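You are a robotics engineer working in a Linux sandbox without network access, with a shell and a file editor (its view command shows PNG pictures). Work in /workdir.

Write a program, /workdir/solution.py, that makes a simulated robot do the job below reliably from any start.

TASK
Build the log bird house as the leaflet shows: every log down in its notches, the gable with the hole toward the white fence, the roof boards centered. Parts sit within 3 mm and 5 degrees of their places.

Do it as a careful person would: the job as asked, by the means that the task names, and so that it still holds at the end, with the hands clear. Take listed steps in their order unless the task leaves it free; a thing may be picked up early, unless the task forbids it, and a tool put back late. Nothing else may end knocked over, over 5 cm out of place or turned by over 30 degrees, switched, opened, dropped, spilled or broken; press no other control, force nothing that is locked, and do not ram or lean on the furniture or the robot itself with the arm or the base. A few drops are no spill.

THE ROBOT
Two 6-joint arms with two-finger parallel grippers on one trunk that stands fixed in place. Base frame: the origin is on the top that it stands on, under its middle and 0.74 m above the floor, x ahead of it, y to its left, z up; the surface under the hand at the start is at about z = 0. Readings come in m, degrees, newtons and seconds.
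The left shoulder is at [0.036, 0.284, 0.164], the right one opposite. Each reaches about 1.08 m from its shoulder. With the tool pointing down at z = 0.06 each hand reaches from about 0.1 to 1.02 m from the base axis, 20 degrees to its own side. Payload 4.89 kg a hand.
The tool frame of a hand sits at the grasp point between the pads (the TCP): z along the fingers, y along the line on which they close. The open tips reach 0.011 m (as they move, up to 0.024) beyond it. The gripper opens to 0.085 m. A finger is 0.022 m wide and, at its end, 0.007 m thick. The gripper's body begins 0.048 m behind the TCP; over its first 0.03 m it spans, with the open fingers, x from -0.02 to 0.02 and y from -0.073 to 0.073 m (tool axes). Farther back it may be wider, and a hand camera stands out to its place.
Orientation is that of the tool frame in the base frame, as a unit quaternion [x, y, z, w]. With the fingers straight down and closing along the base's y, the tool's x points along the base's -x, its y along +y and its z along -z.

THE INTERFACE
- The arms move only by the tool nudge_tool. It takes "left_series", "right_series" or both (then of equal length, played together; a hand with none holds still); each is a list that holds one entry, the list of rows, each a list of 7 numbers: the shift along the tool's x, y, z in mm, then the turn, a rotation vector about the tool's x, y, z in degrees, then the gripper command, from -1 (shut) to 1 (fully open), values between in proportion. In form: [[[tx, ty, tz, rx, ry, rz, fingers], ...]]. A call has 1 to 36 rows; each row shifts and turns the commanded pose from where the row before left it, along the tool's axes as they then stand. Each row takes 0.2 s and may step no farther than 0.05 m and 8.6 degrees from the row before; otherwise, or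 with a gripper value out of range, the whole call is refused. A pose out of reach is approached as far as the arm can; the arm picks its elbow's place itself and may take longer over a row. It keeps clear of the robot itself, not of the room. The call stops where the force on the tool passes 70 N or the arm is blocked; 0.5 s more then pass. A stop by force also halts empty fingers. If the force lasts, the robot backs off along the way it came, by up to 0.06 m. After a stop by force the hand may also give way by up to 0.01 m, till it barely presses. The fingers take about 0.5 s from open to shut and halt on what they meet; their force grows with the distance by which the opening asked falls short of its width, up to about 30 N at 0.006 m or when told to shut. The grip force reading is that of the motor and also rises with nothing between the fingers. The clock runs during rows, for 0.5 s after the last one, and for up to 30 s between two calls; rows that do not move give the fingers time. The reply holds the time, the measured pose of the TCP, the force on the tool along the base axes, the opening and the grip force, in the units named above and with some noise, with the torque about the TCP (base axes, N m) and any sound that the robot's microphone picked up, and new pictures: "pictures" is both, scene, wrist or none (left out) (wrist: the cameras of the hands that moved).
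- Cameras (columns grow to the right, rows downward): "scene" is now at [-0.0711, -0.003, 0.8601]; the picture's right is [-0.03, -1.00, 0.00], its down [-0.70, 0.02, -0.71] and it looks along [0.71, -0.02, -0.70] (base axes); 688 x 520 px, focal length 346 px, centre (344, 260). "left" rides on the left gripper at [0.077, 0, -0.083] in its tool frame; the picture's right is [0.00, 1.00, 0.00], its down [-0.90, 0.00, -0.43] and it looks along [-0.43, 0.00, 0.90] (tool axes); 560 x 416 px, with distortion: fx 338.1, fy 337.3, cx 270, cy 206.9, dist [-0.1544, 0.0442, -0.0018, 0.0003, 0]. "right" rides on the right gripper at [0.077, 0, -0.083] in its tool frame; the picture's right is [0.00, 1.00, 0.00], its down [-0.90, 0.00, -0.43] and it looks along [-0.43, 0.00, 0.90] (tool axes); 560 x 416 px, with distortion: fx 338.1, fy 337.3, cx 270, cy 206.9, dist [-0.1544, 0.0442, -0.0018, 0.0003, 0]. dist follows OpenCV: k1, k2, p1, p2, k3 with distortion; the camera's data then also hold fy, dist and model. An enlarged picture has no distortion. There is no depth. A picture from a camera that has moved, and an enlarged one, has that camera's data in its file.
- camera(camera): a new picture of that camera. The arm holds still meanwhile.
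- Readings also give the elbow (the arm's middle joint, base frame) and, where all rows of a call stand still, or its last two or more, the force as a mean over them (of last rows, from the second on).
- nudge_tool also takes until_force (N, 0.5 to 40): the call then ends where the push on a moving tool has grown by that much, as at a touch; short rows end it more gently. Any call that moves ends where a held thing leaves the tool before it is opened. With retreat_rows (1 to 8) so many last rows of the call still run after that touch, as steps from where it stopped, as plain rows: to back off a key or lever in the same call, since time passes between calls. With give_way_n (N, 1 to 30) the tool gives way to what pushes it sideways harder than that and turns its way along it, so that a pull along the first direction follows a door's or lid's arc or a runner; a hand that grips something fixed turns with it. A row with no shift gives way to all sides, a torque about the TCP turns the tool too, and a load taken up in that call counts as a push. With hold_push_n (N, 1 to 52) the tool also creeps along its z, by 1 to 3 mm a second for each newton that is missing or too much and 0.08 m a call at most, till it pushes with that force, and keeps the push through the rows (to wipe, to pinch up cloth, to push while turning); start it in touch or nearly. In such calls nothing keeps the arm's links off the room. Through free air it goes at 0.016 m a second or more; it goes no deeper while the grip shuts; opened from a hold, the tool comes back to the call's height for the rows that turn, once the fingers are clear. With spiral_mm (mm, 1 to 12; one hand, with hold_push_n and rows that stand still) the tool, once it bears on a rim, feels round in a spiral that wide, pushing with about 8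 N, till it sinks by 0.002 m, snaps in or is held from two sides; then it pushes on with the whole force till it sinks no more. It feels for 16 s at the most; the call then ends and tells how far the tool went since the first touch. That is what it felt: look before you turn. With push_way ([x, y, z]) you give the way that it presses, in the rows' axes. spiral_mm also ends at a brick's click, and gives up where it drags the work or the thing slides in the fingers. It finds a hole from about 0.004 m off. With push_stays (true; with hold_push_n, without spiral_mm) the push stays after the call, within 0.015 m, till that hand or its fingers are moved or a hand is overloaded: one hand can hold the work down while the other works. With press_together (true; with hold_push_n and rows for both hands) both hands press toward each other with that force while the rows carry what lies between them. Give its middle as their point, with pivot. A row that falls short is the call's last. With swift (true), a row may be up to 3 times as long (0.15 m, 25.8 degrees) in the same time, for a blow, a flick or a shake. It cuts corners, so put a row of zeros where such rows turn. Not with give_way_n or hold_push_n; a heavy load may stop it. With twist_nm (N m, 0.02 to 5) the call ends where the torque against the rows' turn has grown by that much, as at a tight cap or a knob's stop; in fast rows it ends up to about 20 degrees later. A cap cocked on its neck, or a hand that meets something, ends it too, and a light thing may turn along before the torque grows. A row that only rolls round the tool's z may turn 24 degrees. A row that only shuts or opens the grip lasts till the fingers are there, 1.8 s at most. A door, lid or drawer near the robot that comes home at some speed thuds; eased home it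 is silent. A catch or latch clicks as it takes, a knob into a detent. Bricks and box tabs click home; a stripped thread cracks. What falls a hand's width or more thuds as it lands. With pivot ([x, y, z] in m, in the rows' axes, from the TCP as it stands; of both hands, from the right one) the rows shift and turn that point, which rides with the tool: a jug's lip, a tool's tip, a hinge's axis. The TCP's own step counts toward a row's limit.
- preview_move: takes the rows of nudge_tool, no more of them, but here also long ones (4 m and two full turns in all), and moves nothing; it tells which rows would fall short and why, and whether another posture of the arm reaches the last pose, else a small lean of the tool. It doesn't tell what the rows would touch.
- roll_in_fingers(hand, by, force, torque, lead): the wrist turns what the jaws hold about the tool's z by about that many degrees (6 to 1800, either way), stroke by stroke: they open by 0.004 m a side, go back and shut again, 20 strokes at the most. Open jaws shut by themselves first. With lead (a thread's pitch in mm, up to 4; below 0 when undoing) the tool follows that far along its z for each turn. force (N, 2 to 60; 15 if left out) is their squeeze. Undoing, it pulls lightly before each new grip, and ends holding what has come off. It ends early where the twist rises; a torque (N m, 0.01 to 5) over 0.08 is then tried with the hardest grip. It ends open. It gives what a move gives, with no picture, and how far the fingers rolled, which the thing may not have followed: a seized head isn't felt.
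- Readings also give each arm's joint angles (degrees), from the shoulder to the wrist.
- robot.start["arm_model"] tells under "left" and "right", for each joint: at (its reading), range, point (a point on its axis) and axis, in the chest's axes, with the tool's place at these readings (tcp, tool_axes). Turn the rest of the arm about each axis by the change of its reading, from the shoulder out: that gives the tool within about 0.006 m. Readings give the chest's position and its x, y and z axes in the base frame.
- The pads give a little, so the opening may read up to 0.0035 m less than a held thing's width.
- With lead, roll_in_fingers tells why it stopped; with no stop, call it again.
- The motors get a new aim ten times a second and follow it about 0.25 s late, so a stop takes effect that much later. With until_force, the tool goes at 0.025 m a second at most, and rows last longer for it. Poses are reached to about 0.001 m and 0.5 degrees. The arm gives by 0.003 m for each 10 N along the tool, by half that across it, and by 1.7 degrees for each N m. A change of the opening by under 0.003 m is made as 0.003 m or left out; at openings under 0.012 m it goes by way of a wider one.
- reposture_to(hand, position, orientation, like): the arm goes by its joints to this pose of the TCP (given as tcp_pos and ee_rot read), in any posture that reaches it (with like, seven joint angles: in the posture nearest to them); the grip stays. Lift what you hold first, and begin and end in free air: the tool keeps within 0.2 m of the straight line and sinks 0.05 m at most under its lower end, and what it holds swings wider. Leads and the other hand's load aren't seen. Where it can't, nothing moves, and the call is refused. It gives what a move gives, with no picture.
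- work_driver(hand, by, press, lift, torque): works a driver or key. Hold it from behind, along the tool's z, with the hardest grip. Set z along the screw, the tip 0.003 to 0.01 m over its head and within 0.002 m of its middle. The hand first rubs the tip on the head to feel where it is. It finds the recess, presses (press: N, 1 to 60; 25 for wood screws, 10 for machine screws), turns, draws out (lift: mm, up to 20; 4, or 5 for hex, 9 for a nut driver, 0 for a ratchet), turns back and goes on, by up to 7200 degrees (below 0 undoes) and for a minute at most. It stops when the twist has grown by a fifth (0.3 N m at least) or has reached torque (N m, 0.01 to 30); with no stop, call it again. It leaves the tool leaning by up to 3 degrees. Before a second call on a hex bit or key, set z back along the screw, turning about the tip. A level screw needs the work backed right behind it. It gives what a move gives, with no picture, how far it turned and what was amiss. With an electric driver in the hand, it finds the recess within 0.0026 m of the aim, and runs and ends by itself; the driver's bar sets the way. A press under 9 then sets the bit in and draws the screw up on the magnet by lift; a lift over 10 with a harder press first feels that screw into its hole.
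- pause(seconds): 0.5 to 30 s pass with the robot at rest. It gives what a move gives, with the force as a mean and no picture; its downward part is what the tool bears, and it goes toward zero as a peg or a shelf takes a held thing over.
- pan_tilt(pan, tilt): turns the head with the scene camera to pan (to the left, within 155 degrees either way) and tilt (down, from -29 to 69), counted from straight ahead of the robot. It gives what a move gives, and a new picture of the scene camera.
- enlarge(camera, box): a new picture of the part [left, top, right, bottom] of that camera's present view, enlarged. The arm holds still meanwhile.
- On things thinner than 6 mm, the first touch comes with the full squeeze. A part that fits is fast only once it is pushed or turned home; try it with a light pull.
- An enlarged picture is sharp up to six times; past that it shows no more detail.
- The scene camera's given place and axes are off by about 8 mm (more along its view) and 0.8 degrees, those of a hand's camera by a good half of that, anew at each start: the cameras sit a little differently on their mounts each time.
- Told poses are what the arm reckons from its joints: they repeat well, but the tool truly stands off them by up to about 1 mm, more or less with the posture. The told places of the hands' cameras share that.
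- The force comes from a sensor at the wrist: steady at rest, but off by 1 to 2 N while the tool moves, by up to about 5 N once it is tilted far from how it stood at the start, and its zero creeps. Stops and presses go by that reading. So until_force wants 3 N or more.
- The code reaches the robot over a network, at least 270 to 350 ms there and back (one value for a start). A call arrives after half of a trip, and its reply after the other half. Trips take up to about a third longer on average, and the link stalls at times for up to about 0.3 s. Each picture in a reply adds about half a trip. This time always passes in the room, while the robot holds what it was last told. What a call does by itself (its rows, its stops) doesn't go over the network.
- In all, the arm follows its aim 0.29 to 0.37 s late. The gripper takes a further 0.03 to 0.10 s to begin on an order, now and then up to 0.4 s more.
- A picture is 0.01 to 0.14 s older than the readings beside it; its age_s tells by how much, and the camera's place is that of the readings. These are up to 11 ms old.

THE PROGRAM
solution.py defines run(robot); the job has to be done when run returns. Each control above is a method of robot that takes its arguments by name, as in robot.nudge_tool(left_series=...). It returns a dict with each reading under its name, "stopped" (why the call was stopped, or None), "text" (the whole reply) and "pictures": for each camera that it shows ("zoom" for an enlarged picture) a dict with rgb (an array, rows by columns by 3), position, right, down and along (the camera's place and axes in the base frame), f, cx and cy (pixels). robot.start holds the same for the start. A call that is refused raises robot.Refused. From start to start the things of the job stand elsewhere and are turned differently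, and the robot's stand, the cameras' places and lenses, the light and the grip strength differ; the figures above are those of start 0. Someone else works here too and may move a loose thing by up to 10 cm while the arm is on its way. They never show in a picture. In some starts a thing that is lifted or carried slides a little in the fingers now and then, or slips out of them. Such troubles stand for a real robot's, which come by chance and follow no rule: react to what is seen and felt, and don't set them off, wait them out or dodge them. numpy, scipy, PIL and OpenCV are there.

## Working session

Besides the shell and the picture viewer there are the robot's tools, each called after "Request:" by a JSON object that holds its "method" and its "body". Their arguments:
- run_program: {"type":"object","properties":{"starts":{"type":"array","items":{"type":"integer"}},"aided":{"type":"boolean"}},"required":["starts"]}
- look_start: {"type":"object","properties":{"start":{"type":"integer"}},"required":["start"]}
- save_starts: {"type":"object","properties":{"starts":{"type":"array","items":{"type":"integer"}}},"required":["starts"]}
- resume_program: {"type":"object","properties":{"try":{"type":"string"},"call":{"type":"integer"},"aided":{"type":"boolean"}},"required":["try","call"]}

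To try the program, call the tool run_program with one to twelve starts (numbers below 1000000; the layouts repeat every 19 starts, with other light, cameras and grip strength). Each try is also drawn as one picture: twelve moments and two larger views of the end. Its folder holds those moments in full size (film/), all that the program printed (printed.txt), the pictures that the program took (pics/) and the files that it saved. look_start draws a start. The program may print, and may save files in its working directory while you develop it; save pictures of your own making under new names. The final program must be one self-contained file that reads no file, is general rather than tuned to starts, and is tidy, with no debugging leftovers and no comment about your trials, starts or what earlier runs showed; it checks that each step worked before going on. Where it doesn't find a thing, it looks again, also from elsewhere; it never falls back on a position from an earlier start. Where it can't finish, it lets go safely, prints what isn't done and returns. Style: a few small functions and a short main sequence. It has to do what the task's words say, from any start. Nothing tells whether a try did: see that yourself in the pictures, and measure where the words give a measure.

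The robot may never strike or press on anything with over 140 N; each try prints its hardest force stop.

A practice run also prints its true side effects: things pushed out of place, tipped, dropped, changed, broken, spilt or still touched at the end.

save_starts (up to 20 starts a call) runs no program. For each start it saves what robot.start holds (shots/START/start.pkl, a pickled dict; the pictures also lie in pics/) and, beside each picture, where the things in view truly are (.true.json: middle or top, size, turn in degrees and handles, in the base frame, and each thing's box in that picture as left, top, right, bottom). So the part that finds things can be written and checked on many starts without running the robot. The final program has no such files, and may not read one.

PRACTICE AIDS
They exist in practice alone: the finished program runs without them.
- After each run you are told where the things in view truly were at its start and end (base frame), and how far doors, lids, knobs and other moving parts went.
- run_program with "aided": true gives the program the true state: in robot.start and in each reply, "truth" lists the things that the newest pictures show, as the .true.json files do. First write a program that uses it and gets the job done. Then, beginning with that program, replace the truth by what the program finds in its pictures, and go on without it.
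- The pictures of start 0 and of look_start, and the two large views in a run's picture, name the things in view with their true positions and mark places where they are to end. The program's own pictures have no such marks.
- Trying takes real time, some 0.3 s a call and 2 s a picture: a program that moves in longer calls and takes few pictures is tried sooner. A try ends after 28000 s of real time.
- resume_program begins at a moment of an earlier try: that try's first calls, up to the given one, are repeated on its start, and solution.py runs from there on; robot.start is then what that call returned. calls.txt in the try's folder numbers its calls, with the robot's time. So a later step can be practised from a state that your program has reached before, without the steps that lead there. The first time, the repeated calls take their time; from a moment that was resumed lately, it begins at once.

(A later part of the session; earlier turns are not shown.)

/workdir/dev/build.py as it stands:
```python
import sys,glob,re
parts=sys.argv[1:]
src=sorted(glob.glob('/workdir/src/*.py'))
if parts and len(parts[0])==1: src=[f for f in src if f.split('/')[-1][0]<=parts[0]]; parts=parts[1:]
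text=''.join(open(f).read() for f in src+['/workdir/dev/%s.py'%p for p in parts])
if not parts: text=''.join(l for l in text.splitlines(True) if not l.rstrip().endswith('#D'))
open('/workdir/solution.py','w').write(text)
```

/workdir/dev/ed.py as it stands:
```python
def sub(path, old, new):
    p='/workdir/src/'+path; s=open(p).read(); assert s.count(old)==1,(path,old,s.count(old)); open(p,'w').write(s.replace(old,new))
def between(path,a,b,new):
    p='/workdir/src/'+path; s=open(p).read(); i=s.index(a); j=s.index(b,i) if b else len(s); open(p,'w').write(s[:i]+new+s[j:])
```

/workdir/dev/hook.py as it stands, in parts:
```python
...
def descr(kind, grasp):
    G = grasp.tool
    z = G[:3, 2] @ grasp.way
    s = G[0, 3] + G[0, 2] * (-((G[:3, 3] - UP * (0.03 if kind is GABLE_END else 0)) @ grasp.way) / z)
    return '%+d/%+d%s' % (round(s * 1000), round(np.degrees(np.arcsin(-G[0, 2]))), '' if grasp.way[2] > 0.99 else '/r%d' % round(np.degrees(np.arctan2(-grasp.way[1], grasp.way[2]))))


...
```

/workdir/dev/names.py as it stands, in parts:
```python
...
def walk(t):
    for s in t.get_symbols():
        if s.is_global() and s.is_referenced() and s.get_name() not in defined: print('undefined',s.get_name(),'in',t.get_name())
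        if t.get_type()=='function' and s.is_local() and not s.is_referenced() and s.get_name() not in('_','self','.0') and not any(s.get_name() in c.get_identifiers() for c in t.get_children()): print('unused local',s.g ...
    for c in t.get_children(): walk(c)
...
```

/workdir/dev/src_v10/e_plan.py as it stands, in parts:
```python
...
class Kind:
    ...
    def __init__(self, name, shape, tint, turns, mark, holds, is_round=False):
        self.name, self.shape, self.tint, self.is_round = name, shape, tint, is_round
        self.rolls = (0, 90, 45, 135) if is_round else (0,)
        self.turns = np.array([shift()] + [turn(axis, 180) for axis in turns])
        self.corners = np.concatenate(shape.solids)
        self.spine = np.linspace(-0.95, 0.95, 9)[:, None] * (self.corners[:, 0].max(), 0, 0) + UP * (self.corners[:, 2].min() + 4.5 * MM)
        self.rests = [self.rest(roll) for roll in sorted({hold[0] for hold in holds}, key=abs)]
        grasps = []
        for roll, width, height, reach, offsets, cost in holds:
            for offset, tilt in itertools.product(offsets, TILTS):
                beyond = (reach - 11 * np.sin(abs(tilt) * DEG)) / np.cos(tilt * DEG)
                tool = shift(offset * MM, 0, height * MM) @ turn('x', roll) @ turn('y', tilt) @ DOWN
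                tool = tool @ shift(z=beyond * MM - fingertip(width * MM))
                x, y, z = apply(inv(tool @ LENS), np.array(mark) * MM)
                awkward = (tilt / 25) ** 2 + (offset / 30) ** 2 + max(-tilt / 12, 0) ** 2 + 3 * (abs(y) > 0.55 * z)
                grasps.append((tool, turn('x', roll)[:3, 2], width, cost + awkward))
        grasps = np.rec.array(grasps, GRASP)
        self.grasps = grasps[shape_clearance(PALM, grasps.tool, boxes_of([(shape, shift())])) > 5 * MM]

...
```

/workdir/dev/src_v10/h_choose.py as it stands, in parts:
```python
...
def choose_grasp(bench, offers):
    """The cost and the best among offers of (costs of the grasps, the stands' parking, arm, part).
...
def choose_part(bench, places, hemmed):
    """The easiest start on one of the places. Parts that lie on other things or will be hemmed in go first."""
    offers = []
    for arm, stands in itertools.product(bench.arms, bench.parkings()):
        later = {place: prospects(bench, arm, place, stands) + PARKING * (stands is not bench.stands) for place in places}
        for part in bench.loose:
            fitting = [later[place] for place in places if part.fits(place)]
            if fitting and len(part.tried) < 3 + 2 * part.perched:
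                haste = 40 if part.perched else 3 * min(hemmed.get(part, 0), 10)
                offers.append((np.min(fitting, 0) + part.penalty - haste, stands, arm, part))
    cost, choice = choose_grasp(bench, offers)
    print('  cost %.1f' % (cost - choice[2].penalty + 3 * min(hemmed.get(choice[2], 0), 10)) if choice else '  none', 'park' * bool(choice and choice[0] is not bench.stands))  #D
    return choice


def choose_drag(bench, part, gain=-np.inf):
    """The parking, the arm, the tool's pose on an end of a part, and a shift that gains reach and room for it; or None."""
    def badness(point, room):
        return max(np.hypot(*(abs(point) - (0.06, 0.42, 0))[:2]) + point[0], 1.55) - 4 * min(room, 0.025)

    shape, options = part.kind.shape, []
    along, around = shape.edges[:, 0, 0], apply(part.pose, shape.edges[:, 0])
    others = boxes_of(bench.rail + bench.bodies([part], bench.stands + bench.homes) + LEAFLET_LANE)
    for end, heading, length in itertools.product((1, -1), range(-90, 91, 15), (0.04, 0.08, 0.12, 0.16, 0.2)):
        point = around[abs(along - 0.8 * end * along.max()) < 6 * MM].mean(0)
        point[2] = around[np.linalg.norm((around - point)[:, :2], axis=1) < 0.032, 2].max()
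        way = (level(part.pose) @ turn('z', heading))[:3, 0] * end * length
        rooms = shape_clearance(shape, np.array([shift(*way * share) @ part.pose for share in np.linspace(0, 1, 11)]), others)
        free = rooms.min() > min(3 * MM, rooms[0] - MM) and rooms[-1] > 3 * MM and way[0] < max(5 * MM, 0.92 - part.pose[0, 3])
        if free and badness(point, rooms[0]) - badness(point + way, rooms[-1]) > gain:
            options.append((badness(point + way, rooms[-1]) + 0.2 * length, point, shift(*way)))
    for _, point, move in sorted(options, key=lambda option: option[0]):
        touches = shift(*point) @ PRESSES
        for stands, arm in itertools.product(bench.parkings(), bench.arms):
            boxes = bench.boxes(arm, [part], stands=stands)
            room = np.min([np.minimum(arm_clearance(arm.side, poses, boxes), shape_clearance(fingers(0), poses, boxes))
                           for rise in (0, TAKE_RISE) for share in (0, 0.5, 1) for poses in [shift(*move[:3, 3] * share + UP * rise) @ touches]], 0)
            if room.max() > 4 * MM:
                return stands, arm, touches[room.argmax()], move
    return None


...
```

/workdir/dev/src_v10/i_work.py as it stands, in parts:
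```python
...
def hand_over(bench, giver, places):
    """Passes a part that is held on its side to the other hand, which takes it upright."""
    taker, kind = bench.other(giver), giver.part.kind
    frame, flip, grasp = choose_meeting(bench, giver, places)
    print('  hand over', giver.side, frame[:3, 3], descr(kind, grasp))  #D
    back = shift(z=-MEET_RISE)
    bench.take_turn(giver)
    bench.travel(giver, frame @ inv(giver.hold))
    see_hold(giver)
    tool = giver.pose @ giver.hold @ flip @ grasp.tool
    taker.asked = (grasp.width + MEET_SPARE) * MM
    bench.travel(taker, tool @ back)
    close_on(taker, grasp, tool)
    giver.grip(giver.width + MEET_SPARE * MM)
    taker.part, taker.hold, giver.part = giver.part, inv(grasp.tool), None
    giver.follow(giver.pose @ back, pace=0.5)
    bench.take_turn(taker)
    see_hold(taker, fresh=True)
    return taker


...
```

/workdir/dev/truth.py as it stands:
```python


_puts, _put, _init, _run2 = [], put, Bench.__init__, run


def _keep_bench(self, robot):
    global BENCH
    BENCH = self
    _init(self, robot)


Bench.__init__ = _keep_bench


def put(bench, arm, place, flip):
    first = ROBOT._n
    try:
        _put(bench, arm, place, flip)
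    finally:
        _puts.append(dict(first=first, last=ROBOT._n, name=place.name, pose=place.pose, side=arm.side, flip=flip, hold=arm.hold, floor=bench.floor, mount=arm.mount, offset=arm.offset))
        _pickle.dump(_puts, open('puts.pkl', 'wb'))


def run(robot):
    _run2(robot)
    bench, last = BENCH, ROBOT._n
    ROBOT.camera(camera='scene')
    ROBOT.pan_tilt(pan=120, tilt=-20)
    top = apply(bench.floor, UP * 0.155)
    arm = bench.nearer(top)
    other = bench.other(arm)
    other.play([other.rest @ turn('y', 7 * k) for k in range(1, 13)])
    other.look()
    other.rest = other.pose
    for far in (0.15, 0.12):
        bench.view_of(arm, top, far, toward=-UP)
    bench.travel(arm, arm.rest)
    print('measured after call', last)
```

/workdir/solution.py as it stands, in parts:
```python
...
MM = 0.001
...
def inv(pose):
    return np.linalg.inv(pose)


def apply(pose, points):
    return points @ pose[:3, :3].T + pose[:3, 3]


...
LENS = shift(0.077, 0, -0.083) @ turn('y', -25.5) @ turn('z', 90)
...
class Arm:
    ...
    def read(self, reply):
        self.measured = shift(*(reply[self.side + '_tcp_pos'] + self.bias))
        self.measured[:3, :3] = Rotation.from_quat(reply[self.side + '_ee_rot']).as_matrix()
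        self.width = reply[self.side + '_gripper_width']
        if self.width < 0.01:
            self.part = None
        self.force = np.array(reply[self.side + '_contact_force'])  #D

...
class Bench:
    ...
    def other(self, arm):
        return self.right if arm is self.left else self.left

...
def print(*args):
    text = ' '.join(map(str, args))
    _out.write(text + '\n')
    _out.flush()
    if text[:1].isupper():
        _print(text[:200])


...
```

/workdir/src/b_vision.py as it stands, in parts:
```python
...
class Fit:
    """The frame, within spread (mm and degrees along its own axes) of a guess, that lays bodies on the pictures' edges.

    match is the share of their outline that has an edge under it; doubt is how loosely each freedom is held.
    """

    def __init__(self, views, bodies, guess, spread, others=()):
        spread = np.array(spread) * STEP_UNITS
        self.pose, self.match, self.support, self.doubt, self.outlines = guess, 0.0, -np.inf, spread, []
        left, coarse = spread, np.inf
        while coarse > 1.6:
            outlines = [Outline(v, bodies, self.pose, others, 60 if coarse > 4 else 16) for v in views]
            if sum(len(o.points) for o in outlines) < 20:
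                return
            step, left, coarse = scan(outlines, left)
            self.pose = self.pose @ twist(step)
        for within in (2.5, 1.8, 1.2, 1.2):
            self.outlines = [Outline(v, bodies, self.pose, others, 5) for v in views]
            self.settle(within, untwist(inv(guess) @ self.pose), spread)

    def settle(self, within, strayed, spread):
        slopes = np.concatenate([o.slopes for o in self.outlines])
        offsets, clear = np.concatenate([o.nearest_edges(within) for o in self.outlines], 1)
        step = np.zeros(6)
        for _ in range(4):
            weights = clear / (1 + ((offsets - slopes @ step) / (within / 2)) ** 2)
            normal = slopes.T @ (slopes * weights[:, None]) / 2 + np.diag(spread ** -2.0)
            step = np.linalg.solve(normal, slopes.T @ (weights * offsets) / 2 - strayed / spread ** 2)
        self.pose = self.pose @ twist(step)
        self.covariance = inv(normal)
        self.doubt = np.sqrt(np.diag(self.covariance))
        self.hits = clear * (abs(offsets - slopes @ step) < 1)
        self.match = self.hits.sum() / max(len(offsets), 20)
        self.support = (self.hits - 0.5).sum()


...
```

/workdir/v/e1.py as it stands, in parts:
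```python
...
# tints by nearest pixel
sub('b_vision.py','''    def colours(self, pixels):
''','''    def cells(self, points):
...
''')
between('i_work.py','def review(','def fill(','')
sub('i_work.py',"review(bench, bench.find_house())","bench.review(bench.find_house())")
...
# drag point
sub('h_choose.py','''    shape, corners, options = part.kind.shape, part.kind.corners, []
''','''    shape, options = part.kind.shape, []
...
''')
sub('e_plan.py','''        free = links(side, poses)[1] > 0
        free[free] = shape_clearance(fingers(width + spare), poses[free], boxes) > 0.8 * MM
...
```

```bash
cd /workdir && cp -r src dev/src_v11 && cat dev/dryall.sh && time bash dev/dryall.sh 2>&1 | tail -40
```

```text
#!/bin/bash
export OMP_NUM_THREADS=1
python3 dev/dry.py 0 2 4 6 8 10 12 14 16 18 > v/dry_a.txt 2>&1 &
python3 dev/dry.py 1 3 5 7 9 11 13 15 17 > v/dry_b.txt 2>&1
wait; sort -n v/dry_a.txt v/dry_b.txt
0 ok built 19 carries 10 setdowns 0 handovers 0 drags 0 leans 0 rows 708s cpu 25s near ['l16.9'] costs [2 5 4 6 0 0 0 0 0 1 0 0 0 5 5 2 7 0 6] set()
1 ok built 19 carries 4 setdowns 0 handovers 0 drags 0 leans 0 rows 556s cpu 24s near ['l11.5', 'l20.2'] costs [ 3  7  0  2  0  2  0  1  0  2  0  2  0  3  1  2 12  4  8] set()
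2 ok built 19 carries 8 setdowns 0 handovers 0 drags 0 leans 0 rows 641s cpu 23s near ['l13.8', 'l23.8'] costs [ 5  5  0  6  0  2  0  4  0  2  0  3  0  2  1  2 11  0  6] set()
3 ok built 19 carries 8 setdowns 1 handovers 0 drags 1 leans 0 rows 681s cpu 20s near ['r7.9', 'rinf'] costs [0 0 0 2 0 0 1 5 0 1 0 1 0 2 0 0 7 5 1] set()
4 ok built 19 carries 8 setdowns 1 handovers 0 drags 0 leans 1 rows 647s cpu 20s near ['l12.6', 'rinf'] costs [0 3 5 0 0 0 0 0 0 7 0 0 0 2 0 0 5 0 6] set()
5 ok built 19 carries 8 setdowns 0 handovers 0 drags 0 leans 0 rows 666s cpu 19s near ['l6.4'] costs [2 5 0 8 0 1 0 0 0 1 0 0 0 4 0 4 8 0 6] set()
6 ok built 19 carries 6 setdowns 0 handovers 0 drags 0 leans 0 rows 589s cpu 32s near ['l10.8'] costs [ 1  4  5  0  0  0  0  0  0  0  0  0  0  2  5  0 11  0  6] set()
7 ok built 19 carries 8 setdowns 0 handovers 0 drags 0 leans 0 rows 634s cpu 22s near [] costs [0 3 5 6 0 0 0 0 0 0 0 0 0 3 0 2 5 5 1] set()
8 ok built 19 carries 8 setdowns 0 handovers 0 drags 0 leans 1 rows 685s cpu 24s near ['l11.8'] costs [ 0  5 12  0  0  1  6  0  0  2  0  0  0  2  0  6  1  0  2] set()
9 ok built 19 carries 6 setdowns 1 handovers 0 drags 0 leans 0 rows 620s cpu 20s near ['l7.7'] costs [ 5  1  0  3  0  1  0  0  0  2  0  0  1  0  0  1 15  0  5  7] set()
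10 ok built 19 carries 6 setdowns 0 handovers 0 drags 0 leans 0 rows 595s cpu 22s near [] costs [1 5 0 0 0 0 0 0 0 0 0 0 0 0 2 1 6 0 3] set()
11 ok built 19 carries 6 setdowns 1 handovers 0 drags 1 leans 1 rows 644s cpu 22s near ['rinf'] costs [ 0  0  0  0  0  0  0  0  0  1  0  5  0  1  8 14 13  0 14  0] set()
12 ok built 19 carries 8 setdowns 0 handovers 0 drags 0 leans 0 rows 660s cpu 27s near ['l6.7'] costs [ 0  4 14  0  0  0  5  0  0  0  0  0  0  4  0  1  7  6  1] set()
13 ok built 19 carries 6 setdowns 0 handovers 0 drags 0 leans 0 rows 593s cpu 23s near ['l6.1'] costs [1 5 0 0 0 0 0 0 0 0 0 0 3 4 0 2 7 0 2] set()
14 ok built 19 carries 14 setdowns 0 handovers 0 drags 1 leans 1 rows 807s cpu 27s near ['l12.0', 'l6.2', 'l9.5', 'linf'] costs [ 0  0  0  5  0  0 18  0  0  1  0  1  0  5 10  5  7  0  6] set()
15 ok built 19 carries 12 setdowns 0 handovers 0 drags 0 leans 0 rows 734s cpu 22s near ['l10.9', 'l8.4'] costs [5 2 0 9 0 1 0 1 0 1 0 3 0 8 6 4 7 5 3] set()
16 ok built 19 carries 8 setdowns 0 handovers 0 drags 0 leans 0 rows 644s cpu 20s near [] costs [0 5 5 0 0 0 0 0 0 0 0 0 0 5 0 0 2 0 2] set()
17 ok built 19 carries 10 setdowns 0 handovers 0 drags 0 leans 0 rows 676s cpu 21s near ['l6.9', 'l7.7'] costs [3 5 1 1 0 1 0 0 0 1 0 1 0 5 5 0 7 5 2] set()
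18 ok built 19 carries 16 setdowns 4 handovers 0 drags 0 leans 0 rows 898s cpu 28s near ['l11.9', 'l12.8'] costs [ 5 14  2  0  5  1 14  3  6  6  0 14  8  6  7  0  8  7  2 15  0  5  7] set()
real	4m13.951s
user	7m25.895s
sys	0m0.932s
```

```bash
cd /workdir && python3 dev/build.py && wc solution.py && cat dev/names.py | head -40 && python3 dev/names.py; grep -n "#D\|ROBOT\|xyyaw\|note(\|dump(\|keep(\|descr(\|open(\|pickle\|print(" solution.py; python3 -c "import ast;ast.parse(open('/workdir/solution.py').read());print('ok')"
```

```text
 1785 11589 88831 solution.py
# undefined and unused names in solution.py
import ast,builtins,symtable,re
src=open('/workdir/solution.py').read(); top=symtable.symtable(src,'s','exec')
defined={s.get_name() for s in top.get_symbols() if s.is_assigned() or s.is_imported() or s.is_namespace()}|set(dir(builtins))
def walk(t):
    for s in t.get_symbols():
        if s.is_global() and s.is_referenced() and s.get_name() not in defined: print('undefined',s.get_name(),'in',t.get_name())
        if t.get_type()=='function' and s.is_local() and not s.is_referenced() and s.get_name() not in('_','self','.0') and not any(s.get_name() in c.get_identifiers() for c in t.get_children()): print('unused local',s.get_name(),'in',t.get_name())
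    for c in t.get_children(): walk(c)
walk(top)
words=re.findall(r'\w+',src)
for n in ast.walk(ast.parse(src)):
    names=[n.name] if isinstance(n,(ast.FunctionDef,ast.ClassDef)) else [n.id] if isinstance(n,ast.Name) and n.id.isupper() else [n.attr] if isinstance(n,ast.Attribute) and isinstance(n.ctx,ast.Store) else []
    for name in names:
        if words.count(name)<2 and not name.startswith('__'): print('unused',name)
unused local frame in moved
unused local x in plank
unused local y in plank
unused local z in plank
unused local bevel in plank
unused local most in faces
unused local s in gable_shape
unused local bodies in __init__
unused local others in __init__
unused local floor in misses
unused local half in fingers
unused local half in finger_screen
unused local tip in finger_screen
unused local below in links
unused local pace in follow
unused local b in way_through
unused local x in __init__
unused local offsets in log_kind
unused local z in leaflet_steps
unused local others in views_showing
unused local points in views_showing
unused local frame in genexpr
unused local x in find_stand
unused local yaw in find_stand
unused local views in find_rail
unused local step in genexpr
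unused local face in ring_contrast
unused local around in ring_contrast
unused local r in ring_contrast
unused local down in new_edges
unused local across in new_edges
unused local robot in __init__
unused local but in house
unused local spot in views_around
unused local views in find_stands
unused local middle in set_cameras
unused local views in review
unused local farthest in parkings
unused local lift in carry_stand
unused local later in choose_part
unused local cost in choose_part
unused local boxes in choose_drag
unused local part in any_grasp
unused local parking in any_grasp
unused local rest in choose_spot
unused local place in choose_spot
unused local kind in hand_over
unused run
1757:            print(f'Looking again: {trouble}.')
1783:            print(f'Stopped: {trouble}.')
1785:    print('Not done: ' + ', '.join(missing) + '.' if missing else 'The bird house is built.')
ok
```

```bash
cd /workdir && cat > dev/unused.py <<'E'
import ast
t=ast.parse(open('/workdir/solution.py').read())
for f in ast.walk(t):
    if isinstance(f,ast.FunctionDef):
        st={n.id for n in ast.walk(f) if isinstance(n,ast.Name) and isinstance(n.ctx,ast.Store)}|{a.arg for a in f.args.args}
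        ld={n.id for n in ast.walk(f) if isinstance(n,ast.Name) and isinstance(n.ctx,ast.Load)}
        for n in st-ld-{'_','self'}: print(f.name,n)
src=open('/workdir/solution.py').read().splitlines()
print('longest lines',sorted(((len(l),i+1) for i,l in enumerate(src)),reverse=True)[:8])
print('longest functions',sorted(((f.end_lineno-f.lineno+1,f.name) for f in ast.walk(t) if isinstance(f,ast.FunctionDef)),reverse=True)[:10])
attrs={n.attr for n in ast.walk(t) if isinstance(n,ast.Attribute) and isinstance(n.ctx,ast.Store)}-{n.attr for n in ast.walk(t) if isinstance(n,ast.Attribute) and isinstance(n.ctx,ast.Load)}
print('attrs never read',attrs)
E
python3 dev/unused.py; cat dev/ed.py; cat dev/hook.py | head -80
```

```text
choose_part cost
hand_over kind
__init__ x
longest lines [(150, 1330), (149, 747), (148, 1406), (148, 1149), (146, 1059), (143, 1064), (142, 1254), (141, 784)]
longest functions [(30, 'find_loose'), (29, 'put'), (25, 'choose_spot'), (25, 'choose_drag'), (24, 'fill'), (24, 'carry_stand'), (23, 'resting_poses'), (23, 'links'), (22, 'view_of'), (21, 'choose_grasp')]
attrs never read {'doubt'}
def sub(path, old, new):
    p='/workdir/src/'+path; s=open(p).read(); assert s.count(old)==1,(path,old,s.count(old)); open(p,'w').write(s.replace(old,new))
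def between(path,a,b,new):
    p='/workdir/src/'+path; s=open(p).read(); i=s.index(a); j=s.index(b,i) if b else len(s); open(p,'w').write(s[:i]+new+s[j:])


# ---------------------------------------------------------------- dev only
import pickle as _pickle


class _Recorder:
    def __init__(self, robot):
        self._robot, self.start, self.Refused = robot, robot.start, robot.Refused
        self._file = open('log.pkl', 'wb')
        self._n = 0
        self._save('start', {}, robot.start)

    def _save(self, name, args, reply):
        slim = dict(reply)
        slim['pictures'] = {c: {k: v for k, v in p.items() if k != 'rgb'} for c, p in reply.get('pictures', {}).items()}
        _pickle.dump((name, args, slim), self._file)
        self._file.flush()

    def __getattr__(self, name):
        def call(**args):
            reply = getattr(self._robot, name)(**args)
            self._n += 1
            self._save(name, args, reply)
            text = reply.get('text', '')
            odd = [l for l in text.split('\n') if any(w in l for w in ('leant', 'stopped', 'thud', 'sound', 'short', 'heard'))]
            if odd:
                print('  [call %d t=%s] %s' % (self._n, reply.get('t'), ' | '.join(odd)))
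            return reply
        return call


def xyyaw(p):
    return np.array([p[0, 3] * 1000, p[1, 3] * 1000, np.degrees(np.arctan2(p[1, 0], p[0, 0]))]).round(1)


def dump(bench, name='state.pkl', **more):
    _pickle.dump(dict(**more, floor=bench.floor, stands=bench.stands, homes=bench.homes, built=[(p.name, p.pose) for p in bench.built], rail=[p for _, p in bench.rail], mounts={a.side: a.mount for a in bench.arms}, offsets={a.side: a.offset for a in bench.arms}, arms={a.side: (a.pose, a.asked, a.bias) for a in bench.arms},
                      loose=[(p.kind.name, p.pose, p.hole, p.ring, p.perched) for p in bench.loose]), open(name, 'wb'))


def descr(kind, grasp):
    G = grasp.tool
    z = G[:3, 2] @ grasp.way
    s = G[0, 3] + G[0, 2] * (-((G[:3, 3] - UP * (0.03 if kind is GABLE_END else 0)) @ grasp.way) / z)
    return '%+d/%+d%s' % (round(s * 1000), round(np.degrees(np.arcsin(-G[0, 2]))), '' if grasp.way[2] > 0.99 else '/r%d' % round(np.degrees(np.arctan2(-grasp.way[1], grasp.way[2]))))


_notes = itertools.count()


def note(name, view, fits):
    im = cv2.resize(view.rgb.clip(0, 255).astype(np.uint8), None, fx=2, fy=2, interpolation=cv2.INTER_CUBIC)
    for fit, good in zip(fits, ((0, 255, 255), (0, 255, 0), (255, 255, 0))):
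        for o in fit.outlines:
            if o.view is view:
                for p, f, c in zip(o.pixels, *o.nearest_edges(1.2)):
                    q = (p + 0.5) * 2 - 0.5
                    cv2.circle(im, (int(q[0] * 16), int(q[1] * 16)), 20, good if abs(f) < 1 and c > 0.5 else (255, 0, 0), -1, cv2.LINE_AA, 4)
    cv2.imwrite('n%03d_%s.jpg' % (next(_notes), name), im[:, :, ::-1])


_look = Arm.look


def _tagged(self):
    view = _look(self)
    view.tag = (ROBOT._n, self.side, self.mount, self.offset, self.width)
    return view


Arm.look = _tagged


def keep(name, views, kind, spot, bench):
    dump(bench, '%s%d_%s.pkl' % (name, ROBOT._n, kind.name.split()[0]), views=[v.tag for v in views], kind=kind.name, spot=spot)


_run = run
_print, _out = print, open('out.txt', 'w')
```

```bash
cd /workdir && python3 - <<'E'
exec(open('dev/ed.py').read())
between('h_choose.py', "    cost, choice = choose_grasp(bench, offers)\n", "\n\ndef choose_drag", "    print('  cost %.1f' % choose_grasp(bench, offers)[0])  #D\n    return choose_grasp(bench, offers)[1]\n")
sub('i_work.py', "    taker, kind = bench.other(giver), giver.part.kind\n    frame, flip, grasp = choose_meeting", "    taker = bench.other(giver)\n    frame, flip, grasp = choose_meeting")
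sub('i_work.py', "frame[:3, 3], descr(kind, grasp))  #D", "frame[:3, 3], descr(giver.part.kind, grasp))  #D")
sub('e_plan.py', "x, y, z = apply(inv(tool @ LENS), np.array(mark) * MM)", "_, y, z = apply(inv(tool @ LENS), np.array(mark) * MM)")
sub('b_vision.py', "self.pose, self.match, self.support, self.doubt, self.outlines = guess, 0.0, -np.inf, spread, []", "self.pose, self.match, self.support, self.outlines = guess, 0.0, -np.inf, []")
sub('b_vision.py', "        self.doubt = np.sqrt(np.diag(self.covariance))\n", "")
sub('b_vision.py', "    match is the share of their outline that has an edge under it; doubt is how loosely each freedom is held.\n", "    match is the share of their outline that has an edge under it; support counts the points that have one against those that don't.\n")
sub('b_vision.py', """        self.hits = clear * (abs(offsets - slopes @ step) < 1)
        self.match = self.hits.sum() / max(len(offsets), 20)
        self.support = (self.hits - 0.5).sum()
""", """        hits = clear * (abs(offsets - slopes @ step) < 1)
        self.match = hits.sum() / max(len(offsets), 20)
        self.support = (hits - 0.5).sum()
""")
E
grep -n "\.hits\|\.doubt" src/*.py dev/hook.py dev/truth.py dev/roof*.py dev/dry.py; python3 dev/build.py && python3 dev/unused.py && python3 dev/names.py | grep -v "unused local"; python3 -c "
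import time;t=time.time()
import solution;print(time.time()-t)"; rm -rf __pycache__; cat dev/roof2.py; df -h /workdir | tail -1; du -sh runs
```

```text
dev/roof2.py:18:        return (inv(floor)@fit.pose-pose)[0,3]/MM*sgn,fit.doubt[0]/MM
longest lines [(150, 1329), (149, 746), (148, 1404), (148, 1148), (146, 1058), (143, 1063), (142, 1253), (141, 783)]
longest functions [(30, 'find_loose'), (29, 'put'), (25, 'choose_spot'), (25, 'choose_drag'), (24, 'fill'), (24, 'carry_stand'), (23, 'resting_poses'), (23, 'links'), (22, 'view_of'), (21, 'choose_grasp')]
attrs never read set()
unused run
0.5754809379577637
# boards measured against the ridge log (same height, same length) in the last three close views; +x = away from the robot
exec(open('/workdir/dev/roof.py').read().split('for run in sys.argv')[0])
allv=[]
for run in sys.argv[1:]:
    n=int(run.split('start')[1]); fs=sorted(glob.glob(f'/workdir/runs/{run}/pics/*_[lr]*.png'),key=lambda f:int(f.split('/')[-1].split('_')[0]))
    floor=floor_of(n); mid=apply(floor,UP*0.05); near=[]; sgn=np.sign(floor[0,0])
    for f in fs[::-1][:14]:
        v=view(f); d=np.linalg.norm(v.pose[:3,3]-mid)
        if 0.3<d<0.62 and unit(mid-v.pose[:3,3])@v.pose[:3,2]>0.93 and len(near)<3: near.append(v)
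    parts=[(p.kind.shape,p.pose) for p in places]; tops=places[-5:]
    per=[]
    for v in near:
        whole=Fit([v],FLOOR+parts,floor,(15,15,8,1,1,3)); whole=Fit([v],FLOOR+parts,whole.pose,(3,3,3,1,1,1))
        v.pose=floor@inv(whole.pose)@v.pose
    def along(bodies,pose,but,views):
        others=moved(floor,[b for b in FLOOR+parts if not any(b[1] is q for q in but)])
        fit=Fit(views,bodies,floor@pose,(5,2,1,1,0.3,1),others)
        return (inv(floor)@fit.pose-pose)[0,3]/MM*sgn,fit.doubt[0]/MM
    xs=np.array([along([(p.kind.shape,shift())],p.pose,[p.pose],near) for p in tops])
    fl=along(FLOOR,shift(),[b[1] for b in FLOOR],near)
    each=np.array([[along([(p.kind.shape,shift())],p.pose,[p.pose],[v])[0] for p in tops] for v in near])
    builtins.print(run,len(near),'ridge-floor %.1f'%(xs[0,0]-fl[0]),'boards-ridge',xs[1:,0]-xs[0,0],'doubt',xs[:,1],'per view',*(each[:,1:]-each[:,:1]),flush=True); allv.append(xs[1:,0]-xs[0,0])
builtins.print(np.mean(allv,0),np.std(allv,0))
/dev/vda        252G  8.2G   73G  11% /
6.5G	runs
```

```bash
cd /workdir && sed -i 's/fit.doubt\[0\]/np.sqrt(fit.covariance[0,0])/' dev/roof2.py && cp -r src/* dev/src_v11/ && cp solution.py dev/final_v11.py && python3 -c "print([ (n,n%19) for n in range(5700,5712)])"
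```

```text
[(5700, 0), (5701, 1), (5702, 2), (5703, 3), (5704, 4), (5705, 5), (5706, 6), (5707, 7), (5708, 8), (5709, 9), (5710, 10), (5711, 11)]
```

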